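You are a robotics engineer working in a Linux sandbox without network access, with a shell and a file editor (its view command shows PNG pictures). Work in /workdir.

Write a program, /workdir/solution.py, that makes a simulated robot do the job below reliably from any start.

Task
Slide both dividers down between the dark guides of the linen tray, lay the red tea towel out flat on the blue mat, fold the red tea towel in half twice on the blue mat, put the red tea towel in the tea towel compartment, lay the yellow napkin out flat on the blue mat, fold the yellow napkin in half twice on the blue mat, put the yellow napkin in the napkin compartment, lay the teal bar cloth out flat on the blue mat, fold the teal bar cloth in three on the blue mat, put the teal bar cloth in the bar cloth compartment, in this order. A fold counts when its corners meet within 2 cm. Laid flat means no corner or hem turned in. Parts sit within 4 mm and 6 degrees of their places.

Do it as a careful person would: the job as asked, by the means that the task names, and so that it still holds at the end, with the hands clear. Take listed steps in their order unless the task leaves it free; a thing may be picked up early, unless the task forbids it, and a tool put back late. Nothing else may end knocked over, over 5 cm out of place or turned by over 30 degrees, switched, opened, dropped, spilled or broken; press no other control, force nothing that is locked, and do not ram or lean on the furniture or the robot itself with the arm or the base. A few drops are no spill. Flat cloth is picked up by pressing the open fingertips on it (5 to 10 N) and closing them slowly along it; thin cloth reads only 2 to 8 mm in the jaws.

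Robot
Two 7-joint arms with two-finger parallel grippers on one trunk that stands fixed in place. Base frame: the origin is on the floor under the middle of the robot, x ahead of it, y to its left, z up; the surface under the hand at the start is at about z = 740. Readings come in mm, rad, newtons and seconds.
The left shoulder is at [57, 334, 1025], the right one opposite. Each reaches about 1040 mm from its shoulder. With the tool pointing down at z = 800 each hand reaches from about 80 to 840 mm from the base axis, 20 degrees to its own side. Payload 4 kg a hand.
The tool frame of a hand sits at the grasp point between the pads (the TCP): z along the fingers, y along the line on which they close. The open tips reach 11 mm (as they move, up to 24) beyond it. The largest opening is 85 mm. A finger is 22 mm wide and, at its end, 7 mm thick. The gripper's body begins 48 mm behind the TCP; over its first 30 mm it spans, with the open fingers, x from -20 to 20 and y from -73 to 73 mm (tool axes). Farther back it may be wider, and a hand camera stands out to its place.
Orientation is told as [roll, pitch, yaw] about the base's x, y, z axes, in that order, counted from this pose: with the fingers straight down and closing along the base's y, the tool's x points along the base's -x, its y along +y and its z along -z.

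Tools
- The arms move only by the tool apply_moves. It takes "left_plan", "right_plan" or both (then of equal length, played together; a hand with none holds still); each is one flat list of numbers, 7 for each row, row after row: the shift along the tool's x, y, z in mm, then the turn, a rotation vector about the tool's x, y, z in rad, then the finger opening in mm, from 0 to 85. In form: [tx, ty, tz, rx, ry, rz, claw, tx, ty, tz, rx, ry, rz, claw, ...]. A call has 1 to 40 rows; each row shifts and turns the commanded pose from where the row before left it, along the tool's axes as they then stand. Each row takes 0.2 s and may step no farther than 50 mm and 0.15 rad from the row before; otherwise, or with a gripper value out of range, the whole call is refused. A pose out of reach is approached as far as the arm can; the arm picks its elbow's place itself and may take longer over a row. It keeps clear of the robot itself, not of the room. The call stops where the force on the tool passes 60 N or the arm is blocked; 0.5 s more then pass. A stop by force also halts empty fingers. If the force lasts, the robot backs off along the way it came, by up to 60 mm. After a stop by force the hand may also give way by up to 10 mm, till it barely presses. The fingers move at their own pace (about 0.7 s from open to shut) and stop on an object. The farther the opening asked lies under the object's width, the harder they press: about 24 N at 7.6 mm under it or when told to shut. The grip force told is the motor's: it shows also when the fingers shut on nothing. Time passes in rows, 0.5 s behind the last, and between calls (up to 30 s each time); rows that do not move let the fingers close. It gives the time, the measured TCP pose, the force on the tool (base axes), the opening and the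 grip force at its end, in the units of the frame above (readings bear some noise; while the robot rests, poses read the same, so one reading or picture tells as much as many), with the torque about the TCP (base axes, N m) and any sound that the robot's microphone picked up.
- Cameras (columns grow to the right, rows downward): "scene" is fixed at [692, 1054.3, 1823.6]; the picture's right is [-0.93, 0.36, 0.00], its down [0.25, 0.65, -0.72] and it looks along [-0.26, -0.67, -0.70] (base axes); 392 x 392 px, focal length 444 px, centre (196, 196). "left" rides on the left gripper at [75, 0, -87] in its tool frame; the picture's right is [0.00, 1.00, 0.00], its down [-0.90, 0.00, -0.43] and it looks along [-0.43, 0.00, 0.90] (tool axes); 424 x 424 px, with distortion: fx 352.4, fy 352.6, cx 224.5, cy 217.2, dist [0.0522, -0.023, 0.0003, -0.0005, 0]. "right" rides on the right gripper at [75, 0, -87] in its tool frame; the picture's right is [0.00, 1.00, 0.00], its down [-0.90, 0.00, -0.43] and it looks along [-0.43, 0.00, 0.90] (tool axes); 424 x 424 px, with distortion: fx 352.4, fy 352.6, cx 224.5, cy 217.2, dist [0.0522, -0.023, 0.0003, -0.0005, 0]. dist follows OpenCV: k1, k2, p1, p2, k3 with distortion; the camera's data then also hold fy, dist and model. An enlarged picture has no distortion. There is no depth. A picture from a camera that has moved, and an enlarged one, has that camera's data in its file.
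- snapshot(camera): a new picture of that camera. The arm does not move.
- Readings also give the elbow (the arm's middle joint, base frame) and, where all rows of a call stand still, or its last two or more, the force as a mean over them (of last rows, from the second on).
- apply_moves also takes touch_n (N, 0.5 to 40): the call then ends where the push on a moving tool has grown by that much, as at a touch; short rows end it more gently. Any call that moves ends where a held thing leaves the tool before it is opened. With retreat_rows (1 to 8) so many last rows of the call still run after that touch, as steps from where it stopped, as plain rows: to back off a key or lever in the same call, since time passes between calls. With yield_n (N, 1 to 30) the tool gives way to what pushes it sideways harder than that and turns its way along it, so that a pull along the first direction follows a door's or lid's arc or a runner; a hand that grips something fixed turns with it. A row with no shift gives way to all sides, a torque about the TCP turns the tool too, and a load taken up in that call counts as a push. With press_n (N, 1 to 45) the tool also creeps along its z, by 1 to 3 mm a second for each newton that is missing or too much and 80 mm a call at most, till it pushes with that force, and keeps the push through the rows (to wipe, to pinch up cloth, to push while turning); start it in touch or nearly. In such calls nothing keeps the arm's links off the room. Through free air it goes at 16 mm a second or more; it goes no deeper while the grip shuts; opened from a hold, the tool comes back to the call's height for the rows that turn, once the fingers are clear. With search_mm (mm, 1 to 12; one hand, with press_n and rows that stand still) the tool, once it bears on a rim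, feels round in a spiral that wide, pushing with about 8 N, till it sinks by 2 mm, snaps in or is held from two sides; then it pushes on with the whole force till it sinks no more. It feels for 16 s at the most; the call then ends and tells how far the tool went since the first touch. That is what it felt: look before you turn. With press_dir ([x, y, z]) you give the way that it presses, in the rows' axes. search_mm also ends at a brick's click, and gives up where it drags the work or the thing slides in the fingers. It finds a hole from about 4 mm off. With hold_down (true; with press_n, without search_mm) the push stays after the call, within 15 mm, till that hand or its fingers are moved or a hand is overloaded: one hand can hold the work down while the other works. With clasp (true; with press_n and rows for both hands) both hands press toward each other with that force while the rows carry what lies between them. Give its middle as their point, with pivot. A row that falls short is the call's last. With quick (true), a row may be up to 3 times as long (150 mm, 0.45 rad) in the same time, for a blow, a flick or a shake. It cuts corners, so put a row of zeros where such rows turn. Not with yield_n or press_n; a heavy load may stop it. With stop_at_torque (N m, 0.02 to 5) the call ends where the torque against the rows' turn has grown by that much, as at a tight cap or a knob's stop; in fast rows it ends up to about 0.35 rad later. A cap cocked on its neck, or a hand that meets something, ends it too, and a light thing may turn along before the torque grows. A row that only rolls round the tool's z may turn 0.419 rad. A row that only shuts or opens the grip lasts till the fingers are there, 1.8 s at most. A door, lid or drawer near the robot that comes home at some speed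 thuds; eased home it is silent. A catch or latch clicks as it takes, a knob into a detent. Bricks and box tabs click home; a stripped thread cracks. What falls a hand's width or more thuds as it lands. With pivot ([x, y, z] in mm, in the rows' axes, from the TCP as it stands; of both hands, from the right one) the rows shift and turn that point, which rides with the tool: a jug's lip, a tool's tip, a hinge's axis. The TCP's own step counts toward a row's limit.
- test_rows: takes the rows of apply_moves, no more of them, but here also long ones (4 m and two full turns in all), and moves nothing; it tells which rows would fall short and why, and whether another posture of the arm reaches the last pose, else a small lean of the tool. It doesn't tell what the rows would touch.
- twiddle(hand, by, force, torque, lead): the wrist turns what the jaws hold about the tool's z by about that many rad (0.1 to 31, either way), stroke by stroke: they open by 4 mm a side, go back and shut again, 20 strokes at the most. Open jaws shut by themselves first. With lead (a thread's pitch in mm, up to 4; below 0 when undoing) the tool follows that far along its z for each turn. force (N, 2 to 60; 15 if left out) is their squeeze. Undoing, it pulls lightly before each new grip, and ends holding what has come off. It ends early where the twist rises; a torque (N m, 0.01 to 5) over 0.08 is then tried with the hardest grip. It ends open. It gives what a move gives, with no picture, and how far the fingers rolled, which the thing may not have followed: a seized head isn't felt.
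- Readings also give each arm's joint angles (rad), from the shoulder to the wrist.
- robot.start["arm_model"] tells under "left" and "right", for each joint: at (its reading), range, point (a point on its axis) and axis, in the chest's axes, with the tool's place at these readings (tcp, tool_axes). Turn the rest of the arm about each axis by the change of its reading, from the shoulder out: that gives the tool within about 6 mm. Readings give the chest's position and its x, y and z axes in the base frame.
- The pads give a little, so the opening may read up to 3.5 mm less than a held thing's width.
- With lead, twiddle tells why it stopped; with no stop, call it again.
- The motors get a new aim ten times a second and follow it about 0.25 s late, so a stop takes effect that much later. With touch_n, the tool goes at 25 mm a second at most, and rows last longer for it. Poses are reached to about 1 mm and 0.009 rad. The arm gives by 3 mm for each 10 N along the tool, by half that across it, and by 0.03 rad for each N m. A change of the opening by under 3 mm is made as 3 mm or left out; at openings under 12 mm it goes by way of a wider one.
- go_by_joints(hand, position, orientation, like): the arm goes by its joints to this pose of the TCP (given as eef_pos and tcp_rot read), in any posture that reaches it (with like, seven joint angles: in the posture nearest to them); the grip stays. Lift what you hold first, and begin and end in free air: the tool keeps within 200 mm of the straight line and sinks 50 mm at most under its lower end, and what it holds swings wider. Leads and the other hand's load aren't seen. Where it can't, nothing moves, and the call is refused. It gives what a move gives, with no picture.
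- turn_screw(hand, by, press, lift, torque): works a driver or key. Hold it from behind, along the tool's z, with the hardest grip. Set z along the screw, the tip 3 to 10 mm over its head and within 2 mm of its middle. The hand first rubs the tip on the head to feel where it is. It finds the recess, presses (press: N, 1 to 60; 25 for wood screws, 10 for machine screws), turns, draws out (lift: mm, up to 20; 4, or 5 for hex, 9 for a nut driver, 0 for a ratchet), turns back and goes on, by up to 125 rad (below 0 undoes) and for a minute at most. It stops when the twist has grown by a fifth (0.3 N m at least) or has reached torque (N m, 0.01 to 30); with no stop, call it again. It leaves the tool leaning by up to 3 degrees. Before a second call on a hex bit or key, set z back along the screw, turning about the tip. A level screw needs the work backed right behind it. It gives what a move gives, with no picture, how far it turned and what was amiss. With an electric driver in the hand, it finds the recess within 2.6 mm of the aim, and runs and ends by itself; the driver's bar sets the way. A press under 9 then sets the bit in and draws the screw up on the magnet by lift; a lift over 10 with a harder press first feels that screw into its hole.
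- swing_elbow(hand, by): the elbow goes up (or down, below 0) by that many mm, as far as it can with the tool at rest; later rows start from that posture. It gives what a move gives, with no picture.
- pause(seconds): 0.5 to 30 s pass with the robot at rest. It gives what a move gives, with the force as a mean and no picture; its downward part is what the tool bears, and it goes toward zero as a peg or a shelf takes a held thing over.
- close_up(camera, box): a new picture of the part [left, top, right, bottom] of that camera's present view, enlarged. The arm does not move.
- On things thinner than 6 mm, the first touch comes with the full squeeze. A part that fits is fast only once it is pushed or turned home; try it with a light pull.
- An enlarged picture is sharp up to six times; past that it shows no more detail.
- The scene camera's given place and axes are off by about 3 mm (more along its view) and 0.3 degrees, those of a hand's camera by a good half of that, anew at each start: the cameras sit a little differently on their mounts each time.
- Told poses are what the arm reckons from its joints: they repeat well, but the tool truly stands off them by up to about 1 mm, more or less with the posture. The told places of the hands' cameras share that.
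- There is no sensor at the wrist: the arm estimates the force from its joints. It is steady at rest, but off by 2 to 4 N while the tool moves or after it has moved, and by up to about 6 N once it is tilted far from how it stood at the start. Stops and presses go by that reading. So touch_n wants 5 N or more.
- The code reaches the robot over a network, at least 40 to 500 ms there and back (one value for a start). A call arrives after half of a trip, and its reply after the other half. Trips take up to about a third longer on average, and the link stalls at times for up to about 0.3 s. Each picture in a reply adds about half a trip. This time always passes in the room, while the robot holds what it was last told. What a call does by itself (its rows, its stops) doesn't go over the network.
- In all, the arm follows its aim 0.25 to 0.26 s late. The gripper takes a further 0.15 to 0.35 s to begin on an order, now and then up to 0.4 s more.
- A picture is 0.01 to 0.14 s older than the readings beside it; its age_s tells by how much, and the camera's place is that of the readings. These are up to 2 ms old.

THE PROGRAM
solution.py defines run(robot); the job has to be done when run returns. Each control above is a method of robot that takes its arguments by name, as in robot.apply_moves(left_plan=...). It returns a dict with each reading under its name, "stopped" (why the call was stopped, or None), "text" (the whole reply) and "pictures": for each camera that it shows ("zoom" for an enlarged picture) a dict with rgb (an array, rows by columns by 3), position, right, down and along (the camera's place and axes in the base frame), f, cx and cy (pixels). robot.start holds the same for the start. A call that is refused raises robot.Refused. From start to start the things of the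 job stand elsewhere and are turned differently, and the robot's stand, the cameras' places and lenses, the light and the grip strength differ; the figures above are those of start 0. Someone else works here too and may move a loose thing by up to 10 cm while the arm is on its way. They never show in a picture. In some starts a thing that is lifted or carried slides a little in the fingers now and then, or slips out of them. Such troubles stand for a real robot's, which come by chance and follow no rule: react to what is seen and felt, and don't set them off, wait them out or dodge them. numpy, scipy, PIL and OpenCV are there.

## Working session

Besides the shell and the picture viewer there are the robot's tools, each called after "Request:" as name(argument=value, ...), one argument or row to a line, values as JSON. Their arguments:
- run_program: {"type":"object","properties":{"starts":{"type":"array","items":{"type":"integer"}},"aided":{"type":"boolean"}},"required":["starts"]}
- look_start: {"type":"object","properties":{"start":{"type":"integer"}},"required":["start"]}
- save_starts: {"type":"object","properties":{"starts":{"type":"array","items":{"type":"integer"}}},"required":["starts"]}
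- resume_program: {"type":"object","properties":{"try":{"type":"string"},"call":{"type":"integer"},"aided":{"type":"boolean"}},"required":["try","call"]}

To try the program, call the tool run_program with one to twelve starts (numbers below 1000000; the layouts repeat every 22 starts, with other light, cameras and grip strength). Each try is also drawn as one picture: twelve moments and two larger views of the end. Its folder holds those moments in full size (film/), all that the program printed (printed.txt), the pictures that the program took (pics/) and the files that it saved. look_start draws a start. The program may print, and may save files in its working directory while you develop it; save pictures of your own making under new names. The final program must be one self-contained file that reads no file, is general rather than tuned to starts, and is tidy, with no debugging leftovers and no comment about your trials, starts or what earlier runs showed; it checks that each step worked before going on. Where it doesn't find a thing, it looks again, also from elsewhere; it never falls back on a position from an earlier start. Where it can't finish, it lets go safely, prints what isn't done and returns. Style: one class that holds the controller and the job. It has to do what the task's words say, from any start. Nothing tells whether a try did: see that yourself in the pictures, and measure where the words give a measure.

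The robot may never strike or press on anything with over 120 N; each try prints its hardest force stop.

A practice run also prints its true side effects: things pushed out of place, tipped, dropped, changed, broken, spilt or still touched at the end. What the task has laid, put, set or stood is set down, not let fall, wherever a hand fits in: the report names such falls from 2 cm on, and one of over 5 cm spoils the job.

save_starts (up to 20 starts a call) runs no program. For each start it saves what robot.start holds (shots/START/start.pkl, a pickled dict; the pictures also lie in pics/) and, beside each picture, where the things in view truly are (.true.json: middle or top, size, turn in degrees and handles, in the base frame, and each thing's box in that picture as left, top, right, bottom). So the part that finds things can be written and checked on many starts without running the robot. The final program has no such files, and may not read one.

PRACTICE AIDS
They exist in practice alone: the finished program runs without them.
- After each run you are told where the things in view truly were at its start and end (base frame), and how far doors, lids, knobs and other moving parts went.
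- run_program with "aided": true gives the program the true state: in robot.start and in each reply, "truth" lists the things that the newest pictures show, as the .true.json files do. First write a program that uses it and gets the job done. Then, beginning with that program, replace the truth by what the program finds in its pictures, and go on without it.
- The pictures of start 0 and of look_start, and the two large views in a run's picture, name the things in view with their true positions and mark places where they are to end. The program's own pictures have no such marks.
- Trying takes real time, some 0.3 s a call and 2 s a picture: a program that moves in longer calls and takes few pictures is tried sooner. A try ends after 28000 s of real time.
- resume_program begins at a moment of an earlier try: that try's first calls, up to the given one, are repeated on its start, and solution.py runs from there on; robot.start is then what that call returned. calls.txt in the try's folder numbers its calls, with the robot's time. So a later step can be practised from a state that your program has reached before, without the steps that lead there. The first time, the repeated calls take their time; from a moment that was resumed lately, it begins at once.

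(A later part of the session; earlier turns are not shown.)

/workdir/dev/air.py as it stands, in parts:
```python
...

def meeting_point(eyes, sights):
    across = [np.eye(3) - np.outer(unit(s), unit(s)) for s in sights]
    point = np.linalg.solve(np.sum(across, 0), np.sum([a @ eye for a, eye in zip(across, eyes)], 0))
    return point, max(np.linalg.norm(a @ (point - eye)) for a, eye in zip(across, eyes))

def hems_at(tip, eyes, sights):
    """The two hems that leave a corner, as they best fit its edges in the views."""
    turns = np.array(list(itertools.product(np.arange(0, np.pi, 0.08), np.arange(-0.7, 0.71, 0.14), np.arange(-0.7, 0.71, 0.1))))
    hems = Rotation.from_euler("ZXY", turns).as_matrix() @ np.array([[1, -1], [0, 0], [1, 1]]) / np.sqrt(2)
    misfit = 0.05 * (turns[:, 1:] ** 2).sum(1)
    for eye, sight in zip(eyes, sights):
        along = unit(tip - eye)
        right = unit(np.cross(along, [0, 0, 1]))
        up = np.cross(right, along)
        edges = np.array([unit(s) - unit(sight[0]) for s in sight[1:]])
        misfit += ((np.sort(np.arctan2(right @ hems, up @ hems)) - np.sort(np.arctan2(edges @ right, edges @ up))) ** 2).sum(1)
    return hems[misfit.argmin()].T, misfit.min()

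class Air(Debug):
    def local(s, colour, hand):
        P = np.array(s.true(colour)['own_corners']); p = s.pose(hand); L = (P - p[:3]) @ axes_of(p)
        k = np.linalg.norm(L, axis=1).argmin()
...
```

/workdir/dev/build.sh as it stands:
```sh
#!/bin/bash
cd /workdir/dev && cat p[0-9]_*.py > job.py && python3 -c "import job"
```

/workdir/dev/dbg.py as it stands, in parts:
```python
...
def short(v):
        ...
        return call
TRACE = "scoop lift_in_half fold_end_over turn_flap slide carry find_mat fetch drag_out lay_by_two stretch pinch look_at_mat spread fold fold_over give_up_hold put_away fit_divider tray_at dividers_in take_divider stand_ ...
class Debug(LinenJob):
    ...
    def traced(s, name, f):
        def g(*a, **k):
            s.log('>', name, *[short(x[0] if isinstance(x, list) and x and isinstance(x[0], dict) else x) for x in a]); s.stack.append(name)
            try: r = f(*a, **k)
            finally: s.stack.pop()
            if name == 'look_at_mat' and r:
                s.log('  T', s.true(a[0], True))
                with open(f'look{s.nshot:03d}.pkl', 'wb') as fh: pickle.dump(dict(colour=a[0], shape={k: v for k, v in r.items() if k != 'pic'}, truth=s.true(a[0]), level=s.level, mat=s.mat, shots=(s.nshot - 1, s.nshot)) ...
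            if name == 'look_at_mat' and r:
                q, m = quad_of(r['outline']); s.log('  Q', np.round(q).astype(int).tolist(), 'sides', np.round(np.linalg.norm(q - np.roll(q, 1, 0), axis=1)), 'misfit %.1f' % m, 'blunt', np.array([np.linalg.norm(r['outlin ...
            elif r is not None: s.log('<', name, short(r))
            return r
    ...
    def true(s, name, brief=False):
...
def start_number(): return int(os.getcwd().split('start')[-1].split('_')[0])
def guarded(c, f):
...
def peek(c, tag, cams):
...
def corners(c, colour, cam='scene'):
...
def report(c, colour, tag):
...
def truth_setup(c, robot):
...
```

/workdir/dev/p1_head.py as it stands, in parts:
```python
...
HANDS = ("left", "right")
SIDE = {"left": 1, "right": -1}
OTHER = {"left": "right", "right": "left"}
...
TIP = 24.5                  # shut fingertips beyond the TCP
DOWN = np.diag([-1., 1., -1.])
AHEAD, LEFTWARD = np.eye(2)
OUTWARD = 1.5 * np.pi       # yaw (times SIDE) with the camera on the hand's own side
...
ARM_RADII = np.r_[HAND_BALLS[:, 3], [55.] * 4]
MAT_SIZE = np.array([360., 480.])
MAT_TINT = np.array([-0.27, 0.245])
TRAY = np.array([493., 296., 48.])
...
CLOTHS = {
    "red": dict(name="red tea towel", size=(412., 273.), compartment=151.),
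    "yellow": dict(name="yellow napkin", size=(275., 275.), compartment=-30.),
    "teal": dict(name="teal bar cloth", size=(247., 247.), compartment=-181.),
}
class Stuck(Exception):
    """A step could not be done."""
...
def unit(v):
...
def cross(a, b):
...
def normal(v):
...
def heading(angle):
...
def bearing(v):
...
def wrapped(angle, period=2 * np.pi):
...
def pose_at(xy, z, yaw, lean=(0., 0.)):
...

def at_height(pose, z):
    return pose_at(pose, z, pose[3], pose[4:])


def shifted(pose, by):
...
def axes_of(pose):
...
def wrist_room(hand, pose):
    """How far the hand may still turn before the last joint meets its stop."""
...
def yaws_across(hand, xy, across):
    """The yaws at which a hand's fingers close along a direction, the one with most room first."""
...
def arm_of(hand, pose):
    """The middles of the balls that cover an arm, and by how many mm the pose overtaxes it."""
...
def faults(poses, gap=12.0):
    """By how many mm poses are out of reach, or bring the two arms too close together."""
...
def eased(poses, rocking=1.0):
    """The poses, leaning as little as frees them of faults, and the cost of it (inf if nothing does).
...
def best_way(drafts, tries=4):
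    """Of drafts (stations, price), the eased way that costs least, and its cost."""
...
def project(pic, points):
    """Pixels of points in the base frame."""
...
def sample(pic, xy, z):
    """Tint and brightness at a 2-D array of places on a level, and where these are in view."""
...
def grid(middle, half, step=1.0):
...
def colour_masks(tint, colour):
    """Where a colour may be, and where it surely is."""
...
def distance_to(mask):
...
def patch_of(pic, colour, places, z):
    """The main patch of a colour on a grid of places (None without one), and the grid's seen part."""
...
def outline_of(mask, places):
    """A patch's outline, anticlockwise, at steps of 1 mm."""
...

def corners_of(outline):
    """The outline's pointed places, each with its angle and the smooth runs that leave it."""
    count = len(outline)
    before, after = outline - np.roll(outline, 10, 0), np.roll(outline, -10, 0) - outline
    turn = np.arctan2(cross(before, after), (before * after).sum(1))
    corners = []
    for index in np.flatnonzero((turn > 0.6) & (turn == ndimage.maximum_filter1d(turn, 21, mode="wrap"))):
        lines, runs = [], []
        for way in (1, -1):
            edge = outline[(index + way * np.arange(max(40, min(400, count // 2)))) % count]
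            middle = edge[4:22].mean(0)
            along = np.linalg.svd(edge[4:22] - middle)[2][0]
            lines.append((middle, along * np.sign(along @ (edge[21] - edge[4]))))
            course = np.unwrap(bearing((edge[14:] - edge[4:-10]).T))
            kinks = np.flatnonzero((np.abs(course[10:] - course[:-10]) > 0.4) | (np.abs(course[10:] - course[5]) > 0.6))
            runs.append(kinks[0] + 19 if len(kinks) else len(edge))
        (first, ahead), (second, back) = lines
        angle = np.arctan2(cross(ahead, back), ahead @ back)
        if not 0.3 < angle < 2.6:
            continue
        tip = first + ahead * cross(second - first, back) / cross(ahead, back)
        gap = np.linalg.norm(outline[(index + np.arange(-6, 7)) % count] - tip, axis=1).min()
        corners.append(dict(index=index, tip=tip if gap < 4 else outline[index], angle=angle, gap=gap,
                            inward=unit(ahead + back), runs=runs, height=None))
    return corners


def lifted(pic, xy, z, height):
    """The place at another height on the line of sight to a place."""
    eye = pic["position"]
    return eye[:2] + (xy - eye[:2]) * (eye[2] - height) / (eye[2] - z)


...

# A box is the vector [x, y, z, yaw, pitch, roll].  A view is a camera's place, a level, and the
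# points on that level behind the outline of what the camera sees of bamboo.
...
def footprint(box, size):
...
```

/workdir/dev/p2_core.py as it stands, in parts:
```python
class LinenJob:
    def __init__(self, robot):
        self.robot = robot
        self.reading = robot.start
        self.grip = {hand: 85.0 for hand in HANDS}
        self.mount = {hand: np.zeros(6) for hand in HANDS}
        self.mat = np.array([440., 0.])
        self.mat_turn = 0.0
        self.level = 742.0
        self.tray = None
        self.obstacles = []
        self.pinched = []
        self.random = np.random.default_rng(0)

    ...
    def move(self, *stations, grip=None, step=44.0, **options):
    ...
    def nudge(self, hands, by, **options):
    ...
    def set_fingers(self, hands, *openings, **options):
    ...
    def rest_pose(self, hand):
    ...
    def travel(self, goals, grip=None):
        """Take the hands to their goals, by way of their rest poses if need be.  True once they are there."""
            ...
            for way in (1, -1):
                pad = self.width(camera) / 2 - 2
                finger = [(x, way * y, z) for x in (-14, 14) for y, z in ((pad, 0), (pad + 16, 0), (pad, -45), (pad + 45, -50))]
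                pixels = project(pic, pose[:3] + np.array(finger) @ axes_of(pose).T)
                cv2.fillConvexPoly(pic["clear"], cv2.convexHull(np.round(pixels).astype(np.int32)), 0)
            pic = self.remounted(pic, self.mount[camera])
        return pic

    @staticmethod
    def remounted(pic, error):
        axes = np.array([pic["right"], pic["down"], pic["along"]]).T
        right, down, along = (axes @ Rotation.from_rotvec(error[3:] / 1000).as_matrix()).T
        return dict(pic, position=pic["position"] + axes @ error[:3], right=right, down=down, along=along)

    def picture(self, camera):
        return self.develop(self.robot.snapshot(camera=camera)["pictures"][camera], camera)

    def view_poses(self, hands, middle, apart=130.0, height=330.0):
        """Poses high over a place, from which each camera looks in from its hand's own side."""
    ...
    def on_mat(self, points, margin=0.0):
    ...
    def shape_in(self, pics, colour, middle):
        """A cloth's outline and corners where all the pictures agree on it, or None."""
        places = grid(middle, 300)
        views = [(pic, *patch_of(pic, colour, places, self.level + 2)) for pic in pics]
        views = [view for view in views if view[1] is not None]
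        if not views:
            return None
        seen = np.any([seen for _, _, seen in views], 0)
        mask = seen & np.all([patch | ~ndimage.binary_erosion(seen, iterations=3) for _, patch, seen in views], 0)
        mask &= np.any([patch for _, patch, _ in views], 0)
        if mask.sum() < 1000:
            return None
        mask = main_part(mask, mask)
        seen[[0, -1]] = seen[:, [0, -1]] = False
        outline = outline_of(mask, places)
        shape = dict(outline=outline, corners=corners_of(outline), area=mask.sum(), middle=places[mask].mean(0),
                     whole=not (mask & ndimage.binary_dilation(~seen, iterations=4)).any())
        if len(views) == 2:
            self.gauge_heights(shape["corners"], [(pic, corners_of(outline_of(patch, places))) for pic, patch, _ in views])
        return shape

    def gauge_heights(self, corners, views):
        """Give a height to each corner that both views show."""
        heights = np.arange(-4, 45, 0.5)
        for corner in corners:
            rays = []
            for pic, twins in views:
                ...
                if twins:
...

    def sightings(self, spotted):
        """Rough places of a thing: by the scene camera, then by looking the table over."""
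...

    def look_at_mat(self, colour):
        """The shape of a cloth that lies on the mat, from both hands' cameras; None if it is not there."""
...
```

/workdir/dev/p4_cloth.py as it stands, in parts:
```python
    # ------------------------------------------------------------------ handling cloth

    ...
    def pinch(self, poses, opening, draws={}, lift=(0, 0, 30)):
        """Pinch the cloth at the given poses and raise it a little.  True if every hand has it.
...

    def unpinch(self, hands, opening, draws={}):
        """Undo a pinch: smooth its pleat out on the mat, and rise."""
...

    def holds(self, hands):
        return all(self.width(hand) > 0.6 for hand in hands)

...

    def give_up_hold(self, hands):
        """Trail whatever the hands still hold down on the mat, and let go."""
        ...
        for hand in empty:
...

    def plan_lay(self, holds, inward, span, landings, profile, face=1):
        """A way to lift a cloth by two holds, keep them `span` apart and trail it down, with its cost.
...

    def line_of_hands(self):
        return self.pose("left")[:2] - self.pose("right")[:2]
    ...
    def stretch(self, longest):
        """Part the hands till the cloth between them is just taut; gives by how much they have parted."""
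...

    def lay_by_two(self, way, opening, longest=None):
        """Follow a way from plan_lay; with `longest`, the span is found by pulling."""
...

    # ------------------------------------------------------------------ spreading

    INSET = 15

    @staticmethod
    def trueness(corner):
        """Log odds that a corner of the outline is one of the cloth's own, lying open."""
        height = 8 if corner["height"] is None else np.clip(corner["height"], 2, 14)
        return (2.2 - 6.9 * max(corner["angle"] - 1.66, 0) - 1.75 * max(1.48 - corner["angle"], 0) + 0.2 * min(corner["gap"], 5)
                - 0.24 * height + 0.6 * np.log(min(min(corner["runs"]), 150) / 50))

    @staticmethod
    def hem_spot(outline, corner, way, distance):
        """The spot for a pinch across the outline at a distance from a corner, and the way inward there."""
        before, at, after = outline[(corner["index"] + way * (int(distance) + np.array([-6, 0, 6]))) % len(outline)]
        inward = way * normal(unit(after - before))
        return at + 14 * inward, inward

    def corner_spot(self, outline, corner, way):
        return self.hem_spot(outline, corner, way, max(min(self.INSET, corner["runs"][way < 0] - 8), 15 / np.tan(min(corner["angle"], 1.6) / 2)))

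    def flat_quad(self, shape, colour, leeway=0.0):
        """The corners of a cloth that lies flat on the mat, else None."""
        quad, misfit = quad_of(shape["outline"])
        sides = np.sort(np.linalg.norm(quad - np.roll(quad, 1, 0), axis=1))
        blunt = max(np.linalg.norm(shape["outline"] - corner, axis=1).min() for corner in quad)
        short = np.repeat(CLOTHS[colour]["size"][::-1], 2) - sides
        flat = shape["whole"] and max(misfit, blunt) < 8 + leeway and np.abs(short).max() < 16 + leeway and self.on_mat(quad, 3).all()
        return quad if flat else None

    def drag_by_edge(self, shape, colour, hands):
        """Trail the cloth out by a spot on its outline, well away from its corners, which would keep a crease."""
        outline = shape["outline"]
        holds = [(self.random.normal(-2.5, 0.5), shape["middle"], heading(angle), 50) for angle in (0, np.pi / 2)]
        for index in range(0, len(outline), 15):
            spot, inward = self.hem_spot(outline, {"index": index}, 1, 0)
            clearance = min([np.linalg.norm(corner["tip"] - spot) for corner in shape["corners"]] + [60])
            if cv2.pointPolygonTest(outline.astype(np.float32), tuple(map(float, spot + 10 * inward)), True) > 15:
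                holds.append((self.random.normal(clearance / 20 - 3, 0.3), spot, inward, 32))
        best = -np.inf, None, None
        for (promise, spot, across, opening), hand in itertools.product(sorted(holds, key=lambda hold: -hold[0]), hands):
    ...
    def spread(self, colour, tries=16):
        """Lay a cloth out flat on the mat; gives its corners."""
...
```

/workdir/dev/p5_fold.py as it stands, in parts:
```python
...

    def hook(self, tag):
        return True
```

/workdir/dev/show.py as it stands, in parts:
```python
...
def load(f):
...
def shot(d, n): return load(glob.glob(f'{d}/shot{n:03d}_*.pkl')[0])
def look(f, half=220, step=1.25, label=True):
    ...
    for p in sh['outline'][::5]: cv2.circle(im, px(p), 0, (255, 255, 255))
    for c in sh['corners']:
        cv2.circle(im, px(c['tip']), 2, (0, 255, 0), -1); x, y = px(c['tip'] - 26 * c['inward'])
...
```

View /workdir/dev/v.png

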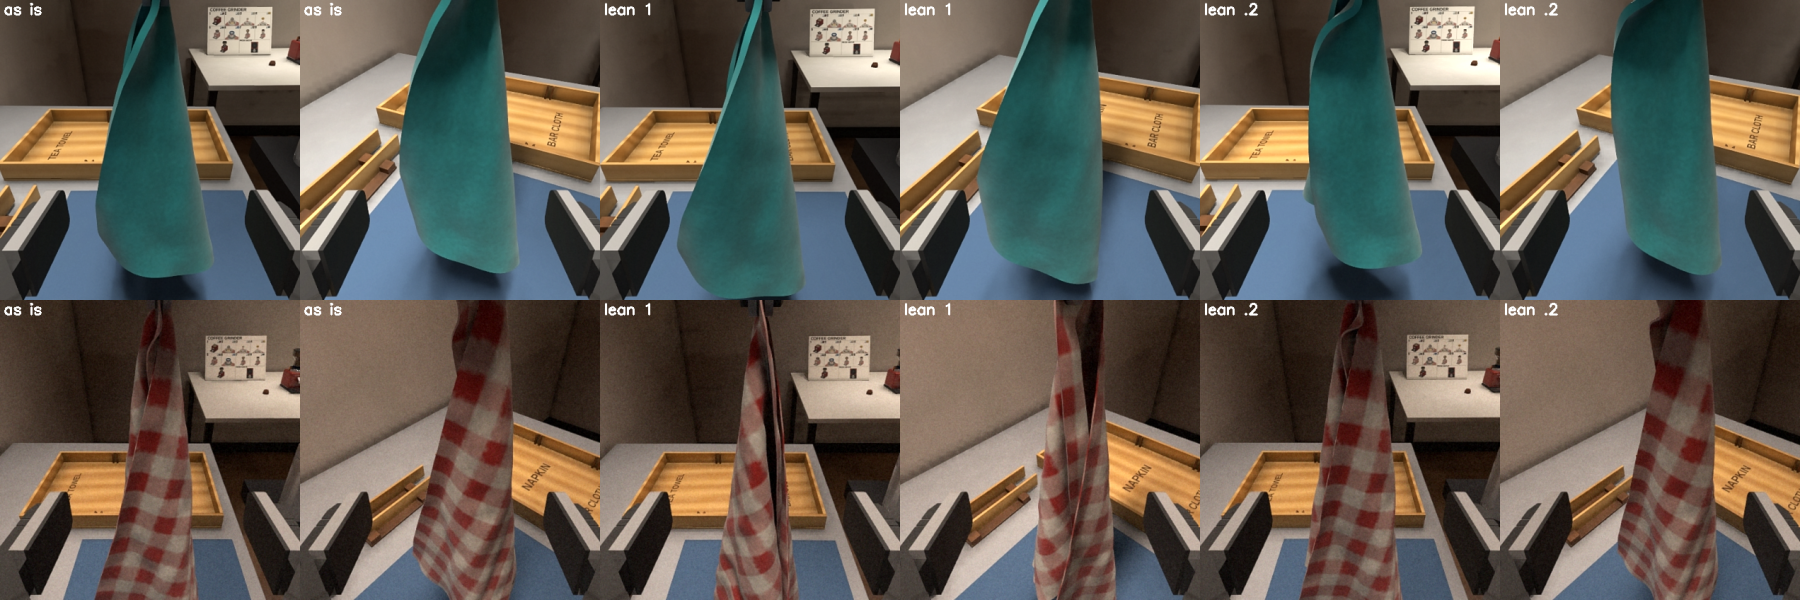

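```bash
cd /workdir
cp dev/p4_cloth.py dev/p4_old.txt; cp dev/p1_head.py dev/p1_old.txt; cp dev/p2_core.py dev/p2_old.txt
python3 - <<'P'
s=open('dev/p1_head.py').read()
a=s.index("def corners_of"); b=s.index("def lifted")
s=s[:a]+s[b:]
a=s.index("# A box is the vector")
s=s[:a]+'''def meeting_point(eyes, sights):
    """The place nearest to lines of sight, and by how much the worst of them misses it."""
    across = [np.eye(3) - np.outer(unit(sight), unit(sight)) for sight in sights]
    point = np.linalg.solve(np.sum(across, 0), np.sum([a @ eye for a, eye in zip(across, eyes)], 0))
    return point, max(np.linalg.norm(a @ (point - eye)) for a, eye in zip(across, eyes))


def hems_at(tip, eyes, sights):
    """The directions of a hanging corner's two hems that best fit its edges in the views, and the misfit."""
    turns = np.array(list(itertools.product(np.arange(0, np.pi, 0.08), np.arange(-0.7, 0.71, 0.14), np.arange(-0.7, 0.71, 0.1))))
    hems = Rotation.from_euler("ZXY", turns).as_matrix() @ np.array([[1, -1], [0, 0], [1, 1]]) / np.sqrt(2)
    misfit = 0.05 * (turns[:, 1:] ** 2).sum(1)
    for eye, sight in zip(eyes, sights):
        right = unit(np.cross(tip - eye, [0, 0, 1]))
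        up = np.cross(right, unit(tip - eye))
        edges = np.array([unit(edge) - unit(sight[0]) for edge in sight[1:]])
        misfit += ((np.sort(np.arctan2(right @ hems, up @ hems)) - np.sort(np.arctan2(edges @ right, edges @ up))) ** 2).sum(1)
    return hems[misfit.argmin()].T, misfit.min()


'''+s[a:]
s=s.replace('''def at_height(pose, z):''','''def spun(vectors, angle):
    """Vectors turned about the vertical."""
    return Rotation.from_rotvec([0, 0, angle]).apply(vectors)


def at_height(pose, z):''')
open('dev/p1_head.py','w').write(s)

s=open('dev/p2_core.py').read()
a=s.index("    def gauge_heights"); b=s.index("    def sightings")
s=s[:a]+s[b:]
a=s.index("        outline = outline_of(mask, places)\n        shape = dict"); b=s.index("    def sightings")
s=s[:a]+'''        return dict(outline=outline_of(mask, places), area=mask.sum(), middle=places[mask].mean(0),
                    whole=not (mask & ndimage.binary_dilation(~seen, iterations=4)).any())

'''+s[b:]
s=s.replace("A cloth's outline and corners where","A cloth's outline where").replace("        self.pinched = []\n","")
open('dev/p2_core.py','w').write(s)

o=open('dev/p4_old.txt').read()
def part(a,b): return o[o.index(a):o.index(b)]
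s=part("    # ------------------------------------------------------------------ handling cloth","    def unpinch")+part("    def holds(","    def give_up_hold")
s+='''    def give_up_hold(self, hands=HANDS):
        """Trail whatever the hands still hold down on the mat, and let go."""
        hands = sorted(hands, key=lambda hand: (self.holds([hand]), self.pose(hand)[2]))
        for hand in hands:
            pose = self.pose(hand)
            if hand == hands[-1] and self.holds([hand]):
                height = pose[2] - self.level
                toward = unit(self.mat - pose[:2]) * min(height, np.linalg.norm(self.mat - pose[:2]) + 60) * (height > 70)
                self.move(eased({hand: pose_at(pose[:2] + toward, self.level + 25, pose[3])})[0], step=30)
            self.set_fingers([hand], 50)
            self.nudge([hand], [0, 0, 30] - 50 * axes_of(self.pose(hand))[:, 2], step=30)
            self.move({hand: self.rest_pose(hand)})

'''
s+=part("    def plan_lay(","    @staticmethod\n    def draws_of")+part("    def line_of_hands","    def lay_by_two")
s+='''    # ------------------------------------------------------------------ spreading
    # The cloth is hung up by a pinch in its middle.  A corner that hangs out is taken flat between the
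    # pads, and the free hand runs down its hem to the next corner.  So no corner gets a crease.

    def work_place(self):
        return np.array([self.mat[0], np.clip(0, self.mat[1] - 110, self.mat[1] + 20)])

    def is_free(self, spot):
        """Whether fingers can come down on a spot: on the table, and clear of the tray and the divider rest."""
        return spot[0] > self.mat[0] - MAT_SIZE[0] / 2 - 5 and all(
            cv2.pointPolygonTest(box.astype(np.float32), tuple(map(float, spot)), True) < -28 for box in self.obstacles + [footprint(self.tray, TRAY)])

    def find_cloth(self, colour):
        """The shape of a cloth, wherever it lies."""
        for middle in self.sightings(lambda pic, places: patch_of(pic, colour, places, self.level + 10)[0]):
            hand = "left" if middle[1] > -100 else "right"
            for _ in range(2):
                self.travel(self.view_poses([hand], middle, 10), 85)
                shape = self.shape_in([self.picture(hand)], colour, middle)
                if shape is None or shape["whole"]:
                    break
                middle = shape["middle"]
            if shape is not None:
                return shape
        raise Stuck(f"the {CLOTHS[colour]['name']} is not to be seen")

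    def hang_up(self, shape, colour):
        """Pinch a cloth well inside its outline and hold it up over the mat; gives the hand that has it, or None."""
        outline, diagonal, drafts = shape["outline"].astype(np.float32), np.hypot(*CLOTHS[colour]["size"]), []
        spots = shape["middle"] + self.random.normal(0, 1, (40, 2)) * np.linspace(3, 80, 40)[:, None]
        depths = [min(cv2.pointPolygonTest(outline, tuple(spot), True), 35) if self.is_free(spot) else 0 for spot in spots]
        for index in np.argsort(np.negative(depths), kind="stable")[:3]:
            for hand, across in itertools.product(HANDS, (AHEAD, LEFTWARD)):
                for yaw in yaws_across(hand, spots[index], across) if depths[index] > 8 else ():
                    stations = [(pose_at(spots[index], self.level, yaw), 20), (pose_at(spots[index], self.level + 60, yaw), 20),
                                (pose_at((3 * spots[index] + self.work_place()) / 4, self.level + 0.8 * diagonal, yaw), 1),
                                (pose_at(self.work_place(), self.level + min(diagonal, 420), SIDE[hand] * 0.85 * np.pi), 1)]
                    drafts.append(([({hand: pose}, rocking) for pose, rocking in stations], index / 100 + 0.3 * (hand == "right")))
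        way, _ = best_way(drafts)
        if way is None:
            raise Stuck(f"the {CLOTHS[colour]['name']} is out of reach")
        (hand,) = way[0]
        self.travel({OTHER[hand]: self.rest_pose(OTHER[hand])})
        return hand if self.pinch(way[0], 44) and self.move(*way[2:], step=35) and self.holds([hand]) else None

    def tips_from(self, hand, colour, axis, azimuth):
        """Look from the side at a cloth that hangs low over the mat.

        Gives the camera's place and, for each downward tip of the outline, the lines of sight to it and to its edges."""
        out = heading(azimuth)
        pose = pose_at(axis, self.level + 75, azimuth + SIDE[hand] * np.pi, 0.77 * out)
        self.move(eased({hand: shifted(pose, np.r_[265 * out, 118] - axes_of(pose) @ CAMERA)})[0], grip=85)
        pic = self.picture(hand)
        eye, places = pic["position"], grid((0, self.level + 60), (160, 120))
        xy, z = axis + places[..., :1] * normal(out), places[..., 1]
        behind = lifted(pic, xy, np.minimum(z, eye[2] - 1)[..., None], self.level)
        tint, seen = sample(pic, xy, z)
        seen &= np.linalg.norm(behind - xy, axis=-1) < 750
        maybe, sure = colour_masks(tint, colour)
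        hides_mat = self.on_mat(behind, -6) & (tint[..., :2] @ MAT_TINT < 0.55 * MAT_TINT @ MAT_TINT)
        labels, _ = ndimage.label(ndimage.binary_opening(seen & (hides_mat | maybe & (distance_to(sure) < 24)), np.ones((2, 2))))
        inner, tips = ndimage.binary_erosion(seen, iterations=3), []
        for label in np.flatnonzero(np.bincount(labels[sure])[1:] > 40) + 1:
            outline = outline_of(labels == label, places)
            heights = outline[:, 1] + 1e-6 * np.arange(len(outline))
            for index in np.flatnonzero(heights == ndimage.minimum_filter1d(heights, 31, mode="wrap")):
                tip, *edges = points = outline[(index + np.array([0, -26, 26])) % len(outline)]
                if inner[tuple(np.round(tip - places[0, 0]).astype(int))] and cross(*(edges - tip)) < 60:
                    tips.append(np.c_[axis + points[:, :1] * normal(out), points[:, 1]] - eye)
        self.hook("view", eye, tips)
        return eye, sorted(tips, key=lambda sights: sights[0, 2])[:5]

    def corner_holds(self, hand, colour, axis):
        """The ways to take a corner that hangs out: (cost, place from the holding hand, its near and far hem, way out)."""
        azimuths = sorted(SIDE[hand] * np.array([0.75, 1.3, 1.85]), key=lambda azimuth: abs(azimuth - bearing(self.pose(hand)[4:])))
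        eyes, tips = zip(*[self.tips_from(hand, colour, axis, azimuth) for azimuth in azimuths])
        holder = self.pose(OTHER[hand])
        lowest = min([eye[2] + found[0][0, 2] for eye, found in zip(eyes, tips) if found], default=0)
        for sights in itertools.product(*tips):
            tip, miss = meeting_point(eyes, [sight[0] for sight in sights])
            if miss < 5 and tip[2] > self.level + 8:
                hems, misfit = hems_at(tip, eyes, sights)
                self.hook("tip", tip, miss, misfit)
                for near, far in (hems, hems[::-1]):
                    face = np.cross(near, far)
                    out = unit(normal(face[:2])) * np.sign(normal(face[:2]) @ (near - far)[:2])
                    cost = miss / 10 + 2 * misfit + 0.7 * far[2] + face[2] ** 2 + (tip[2] - lowest) / 100 + max(0, (axis - tip[:2]) @ out) / 80
                    yield cost, *spun([tip - holder[:3], near, far, [*out, 0]], -holder[3])

    def turn_holder(self, holder, z, yaw):
        self.move(eased({holder: pose_at(self.work_place(), z, yaw)})[0], step=20)
        self.set_fingers([holder], *[0] * 6)

    def take_corner(self, hand, colour):
        """Take a corner of the cloth that the other hand holds up; gives the angle from the fingers to its far hem, or None."""
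        holder, side, axis, options = OTHER[hand], SIDE[hand], self.work_place(), []
        for _ in range(5):
            now = self.pose(holder)
            eye, tips = self.tips_from(hand, colour, axis, side * 0.75)
            rise = self.level + 65 - eye[2] - tips[0][0, 2] if tips else -90
            if abs(rise) < 25 or now[2] + rise < self.level + 130:
                break
            self.turn_holder(holder, now[2] + rise, now[3])
        for good_enough in (1.2, 1.5, 1.8, 2.5):
            now = self.pose(holder)
            for cost, *vectors in self.corner_holds(hand, colour, axis):
                for turn in wrapped(side * 1.4 - bearing(vectors[3]) - now[3]) + np.array([0, 2, -2]) * np.pi:
                    if wrist_room(holder, shifted(now, [0, 0, 0, turn])) > 0.25:
                        options.append((cost + 0.1 * abs(turn), now[3] + turn, vectors))
            if not self.holds([holder]) or any(option[0] < good_enough for option in options):
                break
            self.turn_holder(holder, now[2], -side * (0.2 * np.pi + (abs(now[3]) + 0.7) % (1.5 * np.pi)))
        if not options or not self.holds([holder]):
            return None
        cost, yaw, vectors = min(options, key=lambda option: option[0])
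        self.hook("choice", cost, yaw)
        tip, near, far, out = spun(vectors, yaw)
        spot = tip + 14 * near + 14 * far
        pose = pose_at(axis + spot[:2], self.level + 150, side * (1.4 + np.pi), 1.5 * out[:2])
        (x, y, z), face = axes_of(pose).T, np.cross(near, far)
        pose[3] += np.clip(np.arctan((face @ x) / (face @ y)), -0.5, 0.5)
        self.move({hand: shifted(pose, [*190 * out[:2], 40])}, grip=46)
        self.turn_holder(holder, pose[2] - spot[2], yaw)
        pose[:3] = self.pose(holder)[:3] + spot
        self.move({hand: shifted(pose, -70 * z)}, {hand: shifted(pose, 14 * z)}, step=28)
        self.hook("at tip", hand)
        self.set_fingers([hand], 0)
        return np.arcsin(far[2]) if self.holds([hand]) else None

    def tracing(self, hand, top, down, back):
        """The level pose of a hand at the hem that hangs from the other one."""
        return {hand: pose_at(top[:2] + [0, SIDE[hand] * back], top[2] - down, SIDE[hand] * OUTWARD, (0, SIDE[hand] * 1.38))}

    def hand_over(self, hand, colour, slant):
        """Raise the hand that has a corner, rolling it with the cloth while the other one swings round and lets go."""
        other, side = OTHER[hand], SIDE[hand]
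        low, high = self.pose(hand), self.pose(other)
        top = pose_at(self.work_place(), self.level + np.hypot(*CLOTHS[colour]["size"]) + 20, side * np.pi / 2, (0, side * min(slant + 0.45, 1.15)))
        way = []
        for share in (1 / 3, 2 / 3, 1):
            pose = low + share * (pose_at(top, top[2], top[3] + side * (np.pi - 2.1), (0, side * 1.4)) - low)
            apart = spun([-np.sin(2.1 * share), 0, np.cos(2.1 * share)], 0) * np.linalg.norm(high[:3] - low[:3]) * (1 - 0.25 * share)
            way.append(eased({hand: pose, other: np.r_[pose[:3] + apart - [0, 35 * side * share, 0], high[3:]]})[0])
        if not self.move(*way, step=30):
            return False
        self.hook("over")
        self.set_fingers([other], 50)
        self.nudge([other], [0, -side * 120, 30])
        self.move({**eased({hand: top}, 5)[0], **self.tracing(other, top, 100, 170)}, step=30)
        self.set_fingers([hand], *[0] * 5)
        return self.holds([hand])

    def trace_hem(self, hand, colour, lengths, held):
        """Run loose jaws down the hem from the other hand, which has `held` of it, and take the next corner.

        Whether the hem is still between the pads is felt by shutting them.  They back away from it till they
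        lose it, and so learn where to take it near its edge.  Gives which of the lengths it has, or None."""
        top, gap = self.pose(OTHER[hand]), CLOTHS[colour]["thickness"] + 7

        def at(along, back):
            return self.tracing(hand, top, np.sqrt(along ** 2 - back ** 2), back)

        def slide(*stations):
            self.set_fingers([hand], gap)
            self.move(*stations, step=16)
            self.set_fingers([hand], 0)
            self.hook("slid", hand)
            return self.holds([hand])

        def slide_from_top(end, back):
            self.move(self.tracing(hand, top, top[2] - self.pose(hand)[2], 150), self.tracing(hand, top, 36, 90), grip=40)
            self.move(at(36, -6), step=20)
            self.hook("enter", hand)
            return slide(at(end - 90, min(back, 0)), at(end, back))

        length, end, back = lengths[0], lengths[0] - held - 20, -6
        if not slide_from_top(end, back):
            return None
        if lengths[-1] > length and slide(at(end + lengths[-1] - length, 20)):
            length, end, back = lengths[-1], end + lengths[-1] - length, 20
        if self.holds([hand]) or slide_from_top(end, back):
            while back < 100 and slide(at(end - 60, back), at(end, back + 18)):
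                back += 18
        return length if any(slide_from_top(end, max(back - margin, -12)) for margin in (16, 34)) else None

    def lay_out(self, tracer, colour):
        """Draw the hem between the hands level and taut, trail the cloth down on the mat and let go."""
        holder, now, (width, depth) = OTHER[tracer], self.poses(), CLOTHS[colour]["size"]
        span, room = np.linalg.norm(now[holder][:3] - now[tracer][:3]), max(MAT_SIZE[1] - width - 90, 0) / 2
        end = self.mat + [depth / 2 - 30, np.clip(-self.mat[1], -room, room)]

        def station(to_go, z, span, swing=np.pi / 2, lean=0.0):
            half, middle = span / 2 * np.array([0, SIDE[holder] * np.sin(swing), np.cos(swing)]), end - [to_go, 0]
            return eased({
                holder: shifted(pose_at(middle, self.level + z, SIDE[holder] * (np.pi / 2 + lean), (0.15 * lean, SIDE[holder] * 1.05)), half),
                tracer: shifted(pose_at(middle, self.level + z, SIDE[tracer] * OUTWARD, (0.5 * lean, SIDE[tracer] * (1.4 - 0.82 * swing))), -half)})[0]

        height = (now[holder][2] + now[tracer][2]) / 2 - self.level
        if not self.move(station(depth / 2, height + 10, span - 8, 0.8), station(depth - 10, depth + 25, span - 4), step=30):
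            return False
        span = np.linalg.norm(self.line_of_hands() + self.stretch(width - 10)) - 1
        self.hook("taut", span)
        if not (self.holds(HANDS) and self.move(station(depth - 10, depth, span), station(depth / 2, depth / 2, span, lean=0.3),
                                                station(0, 16, span, lean=0.6), step=30)):
            return False
        self.hook("down")
        self.set_fingers(HANDS, 26)
        self.move(eased({holder: shifted(self.pose(holder), [15, SIDE[holder] * 55, 10]), tracer: shifted(self.pose(tracer), [35, 0, 20])})[0], step=15)
        self.nudge(HANDS, [0, 0, 60])
        return True

    def open_in_air(self, shape, colour):
        """Take a cloth up, get hold of both ends of a long hem and lay it down by these."""
        holder = self.hang_up(shape, colour)
        if holder is None:
            return False
        for _ in range(3):
            slant = self.take_corner(OTHER[holder], colour)
            if slant is not None or not self.holds([holder]):
                break
        if slant is None:
            return False
        lengths, held = sorted(set(CLOTHS[colour]["size"])), 26
        while True:
            holder = OTHER[holder]
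            if not self.hand_over(holder, colour, slant):
                return False
            length = self.trace_hem(OTHER[holder], colour, lengths, held)
            if length is None or not self.holds(HANDS):
                return False
            if length == lengths[-1]:
                return self.lay_out(OTHER[holder], colour)
            lengths, held, slant = lengths[1:], 36, 0

'''
s+=part("    def flat_quad(","    def drag_by_edge")
s+='''    def spread(self, colour, tries=8):
        """Lay a cloth out flat on the mat; gives its corners."""
        shape = None
        for count in range(tries):
            if not self.open_in_air(shape or self.find_cloth(colour), colour):
                self.give_up_hold()
            shape = self.look_at_mat(colour)
            quad = shape and self.flat_quad(shape, colour, count)
            if quad is not None:
                return quad
        raise Stuck(f"the {CLOTHS[colour]['name']} does not lie flat")

'''
open('dev/p4_cloth.py','w').write(s)
s=open('dev/p1_head.py').read()
s=s.replace('size=(412., 273.), compartment','size=(412., 273.), thickness=2., compartment').replace('size=(275., 275.), compartment','size=(275., 275.), thickness=2., compartment').replace('size=(247., 247.), compartment','size=(247., 247.), thickness=5., compartment')
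s=s.replace("DOWN = np.diag","CAMERA = np.array([75., 0., -87. - TIP])    # from the fingertips, along the tool's axes\nDOWN = np.diag")
open('dev/p1_head.py','w').write(s)
s=open('dev/p5_fold.py').read()
s=s.replace("def hook(self, tag):","def hook(self, tag, *what):")
open('dev/p5_fold.py','w').write(s)

s=open('dev/dbg.py').read()
s=s.replace(", [c['height'] for c in r['corners']])",")")
s=s.replace('TRACE = "scoop','TRACE = "hang_up take_corner hand_over trace_hem lay_out open_in_air find_cloth scoop')
s+='''
def local(c, hand):
    P = np.array(c.true(c.colour)['own_corners']); p = c.pose(hand); L = (P - p[:3]) @ axes_of(p); k = np.linalg.norm(L, axis=1).argmin()
    return f"{hand[0]} w{c.width(hand)} c{k} {np.round(L[k]).astype(int).tolist()}"
def air_hooks(c, colour, peeks=('at tip', 'enter', 'down')):
    c.colour = colour
    def hook(tag, *a):
        if tag == 'view':
            with open(f'view{c.nshot:03d}.pkl', 'wb') as f: pickle.dump(a, f)
        elif tag == 'tip':
            P = np.array(c.true(colour)['own_corners']); k = np.linalg.norm(P - a[0], axis=1).argmin()
            c.log('RES tip', a[0].round(), 'c%d' % k, 'err', (a[0] - P[k]).round(), 'miss %.1f mf %.2f' % a[1:], 'z', np.sort(P[:, 2]).round())
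        elif tag in ('choice', 'taut'): c.log('RES', tag, *[short(x) for x in a])
        elif tag in ('at tip', 'slid', 'enter', 'over', 'down'):
            cam = a[0] if a else 'scene'
            if tag in peeks: peek(c, tag, [cam])
            elif tag == 'slid': c.robot.snapshot(camera=cam)
            else: return True
            c.log('RES', tag, *[local(c, h) for h in (HANDS if tag in ('down', 'over') else [OTHER[cam]] if tag == 'enter' else [cam])], c.true(colour, True))
        return True
    c.hook = hook
'''
open('dev/dbg.py','w').write(s)
s=open('dev/show.py').read()
s=s.replace("for c in sh['corners']:","for c in sh.get('corners', []):")
open('dev/show.py','w').write(s)
P
cat > dev/views.py <<'E'
import sys; sys.path.insert(0,'/workdir/dev')
from show import *
def views(run, colour, first=0, last=99, n=300):
    ims=[]
    for f in sorted(glob.glob(f'/workdir/runs/{run}/view*.pkl'))[first:last]:
        d=shot(f'/workdir/runs/{run}',int(f[-7:-4])); pic=d['pic']; eye,tips=pickle.load(open(f,'rb'))
        im=np.clip(pic['rgb']*1.5,0,255).astype(np.uint8).copy()
        for t in tips:
            u=project(pic,eye+t).astype(int)
            for k in (1,2): cv2.line(im,tuple(map(int,u[0])),tuple(map(int,u[k])),(0,255,0),1)
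        for t in d['truth'] or []:
            if colour in t['name']:
                for p in t['own_corners']: cv2.circle(im,tuple(map(int,project(pic,np.array(p)))),4,(255,0,255),1)
        ims.append(cv2.resize(im[::-1,::-1][40:400,32:392],(n,n),interpolation=cv2.INTER_AREA))
    return ims
def pe(r,ks,n=300): return [cv2.resize(cv2.imread(f'/workdir/runs/{r}/peek{k:02d}.png')[:424,:,::-1],(n,n),interpolation=cv2.INTER_AREA) for k in ks]
def lk(r,k=-1,n=300,half=240): return [cv2.resize(look(sorted(glob.glob(f'/workdir/runs/{r}/look*.pkl'))[k],half=half,step=2*half/n,label=False),(n,n))]
E
dev/build.sh; cat > solution.py <<'E'
import sys; sys.path.insert(0, '/workdir/dev')
from dbg import *
def run(robot):
    n = start_number(); c = Debug(robot); colour = ['red', 'yellow', 'teal'][n % 3]
    def go():
        truth_setup(c, robot); air_hooks(c, colour)
        ok = c.open_in_air(c.find_cloth(colour), colour); c.log('RES ok', ok, c.robot.calls)
        if not ok: c.give_up_hold()
        report(c, colour, 'laid')
    guarded(c, go)
E
cat > dev/fake.py <<'E'
"""A kinematic stand-in for the robot, to catch plain errors and refused rows before a try."""
import sys, pickle; sys.path.insert(0, '/workdir/dev')
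from dbg import *
import glob
class Fake(LinenJob):
    def __init__(s, mat, pics=None):
        class R: start = {}
        super().__init__(R()); s.mat = np.array(mat, float); s.tray = np.r_[s.mat + [85, -420], 764, 0, 0, 0]
        s.P = {h: s.rest_pose(h) for h in HANDS}; s.reading = dict(stopped=None, text=''); s.pics = pics; s.worst = {}
    def log(s, *a): print(*a)
    def pose(s, h): return s.P[h].copy()
    def width(s, h): return max(s.grip[h], 1.5)
    def force(s, h): return np.zeros(3)
    def picture(s, cam): return s.pics.pop(0)
    def play(s, path, grips=None, **o):
        import inspect
        who = [f.function for f in inspect.stack() if f.function not in ('play', 'move', 'nudge', 'set_fingers', '<module>')][0]
        for k, poses in enumerate(path):
            for h, p in poses.items():
                a, b = axes_of(s.P[h]), axes_of(p); ang = Rotation.from_matrix(a.T @ b).magnitude(); d = np.linalg.norm(p[:3] - TIP * b[:, 2] - s.P[h][:3] + TIP * a[:, 2])
                if ang > .15 or d > 50: print('REFUSED', who, ang, d)
                s.P[h] = p
                if grips is not None: s.grip[h] = np.broadcast_to(grips, len(path))[k]
            low = min((arm_of(h, p)[0][4:13, 2] - ARM_RADII[4:13]).min() for h, p in s.P.items()) - s.level
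            w = s.worst.setdefault(who, [np.zeros(7), 9, 999]); w[0] = np.maximum(w[0], faults(s.P, 0)); w[1] = min(w[1], *[wrist_room(h, p) for h, p in s.P.items()]); w[2] = min(w[2], low)
        return True
    def show(s):
        for k, w in s.worst.items():
            if w[0].max() > 5 or w[1] < .3 or w[2] < 25: print('   ', k, w[0].round(), 'room %.2f low %d' % tuple(w[1:]))
if __name__ == '__main__':
    from show import load
    for mat in ([440, 10], [440, -90], [440, 210], [490, -140]):
        for colour in ('red', 'teal'):
            c = Fake(mat); print(mat, colour)
            c.tips_from_ = c.tips_from
            def tips_from(hand, colour, axis, az):
                out = heading(az); pose = pose_at(axis, c.level + 75, az + SIDE[hand] * np.pi, 0.77 * out)
                c.move(eased({hand: shifted(pose, np.r_[265 * out, 118] - axes_of(pose) @ CAMERA)})[0], grip=85)
                p = c.pose(hand); eye = p[:3] + axes_of(p) @ CAMERA; H = c.pose(OTHER[hand])
                pts = H[:3] + spun(np.array([[30, 20, -200.], [48, 20, -182], [12, 20, -182]]), H[3])
                return eye, [pts - eye]
            c.tips_from = tips_from
            t = np.linspace(0, 6.28, 100); mid = c.mat + ([200, 430] if colour == 'red' else [290, 150])
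            print(c.open_in_air(dict(outline=mid + 80 * heading(t).T, middle=mid), colour)); c.show()
E
python3 dev/fake.py 2>&1 | tail -60
```

```text
[440, 10] red
True
    lay_out [0. 0. 0. 0. 0. 0. 0.] room 1.00 low 7
[440, 10] teal
True
    lay_out [0. 0. 0. 0. 0. 0. 0.] room 0.88 low 7
[440, -90] red
True
    lay_out [0. 0. 0. 0. 0. 0. 0.] room 0.74 low 7
[440, -90] teal
True
    travel [0. 6. 0. 0. 0. 0. 0.] room 1.76 low 119
    lay_out [0. 0. 0. 0. 0. 0. 0.] room 0.83 low 7
[440, 210] red
True
    lay_out [0. 0. 0. 0. 0. 0. 0.] room 1.75 low 7
[440, 210] teal
True
    lay_out [0. 0. 0. 0. 0. 0. 0.] room 1.33 low 7
[490, -140] red
True
    turn_holder [ 0.  0.  0.  0.  0. 23.  0.] room 0.56 low 102
    take_corner [ 0.  0.  0.  0.  0. 23.  0.] room 0.56 low 61
    lay_out [0. 8. 0. 0. 0. 0. 0.] room 0.75 low 7
[490, -140] teal
True
    turn_holder [ 0.  0.  0.  0.  0. 23.  0.] room 0.56 low 102
    take_corner [ 0.  0.  0.  0.  0. 23.  0.] room 0.56 low 61
    lay_out [0. 1. 0. 0. 0. 0. 0.] room 0.82 low 7
```

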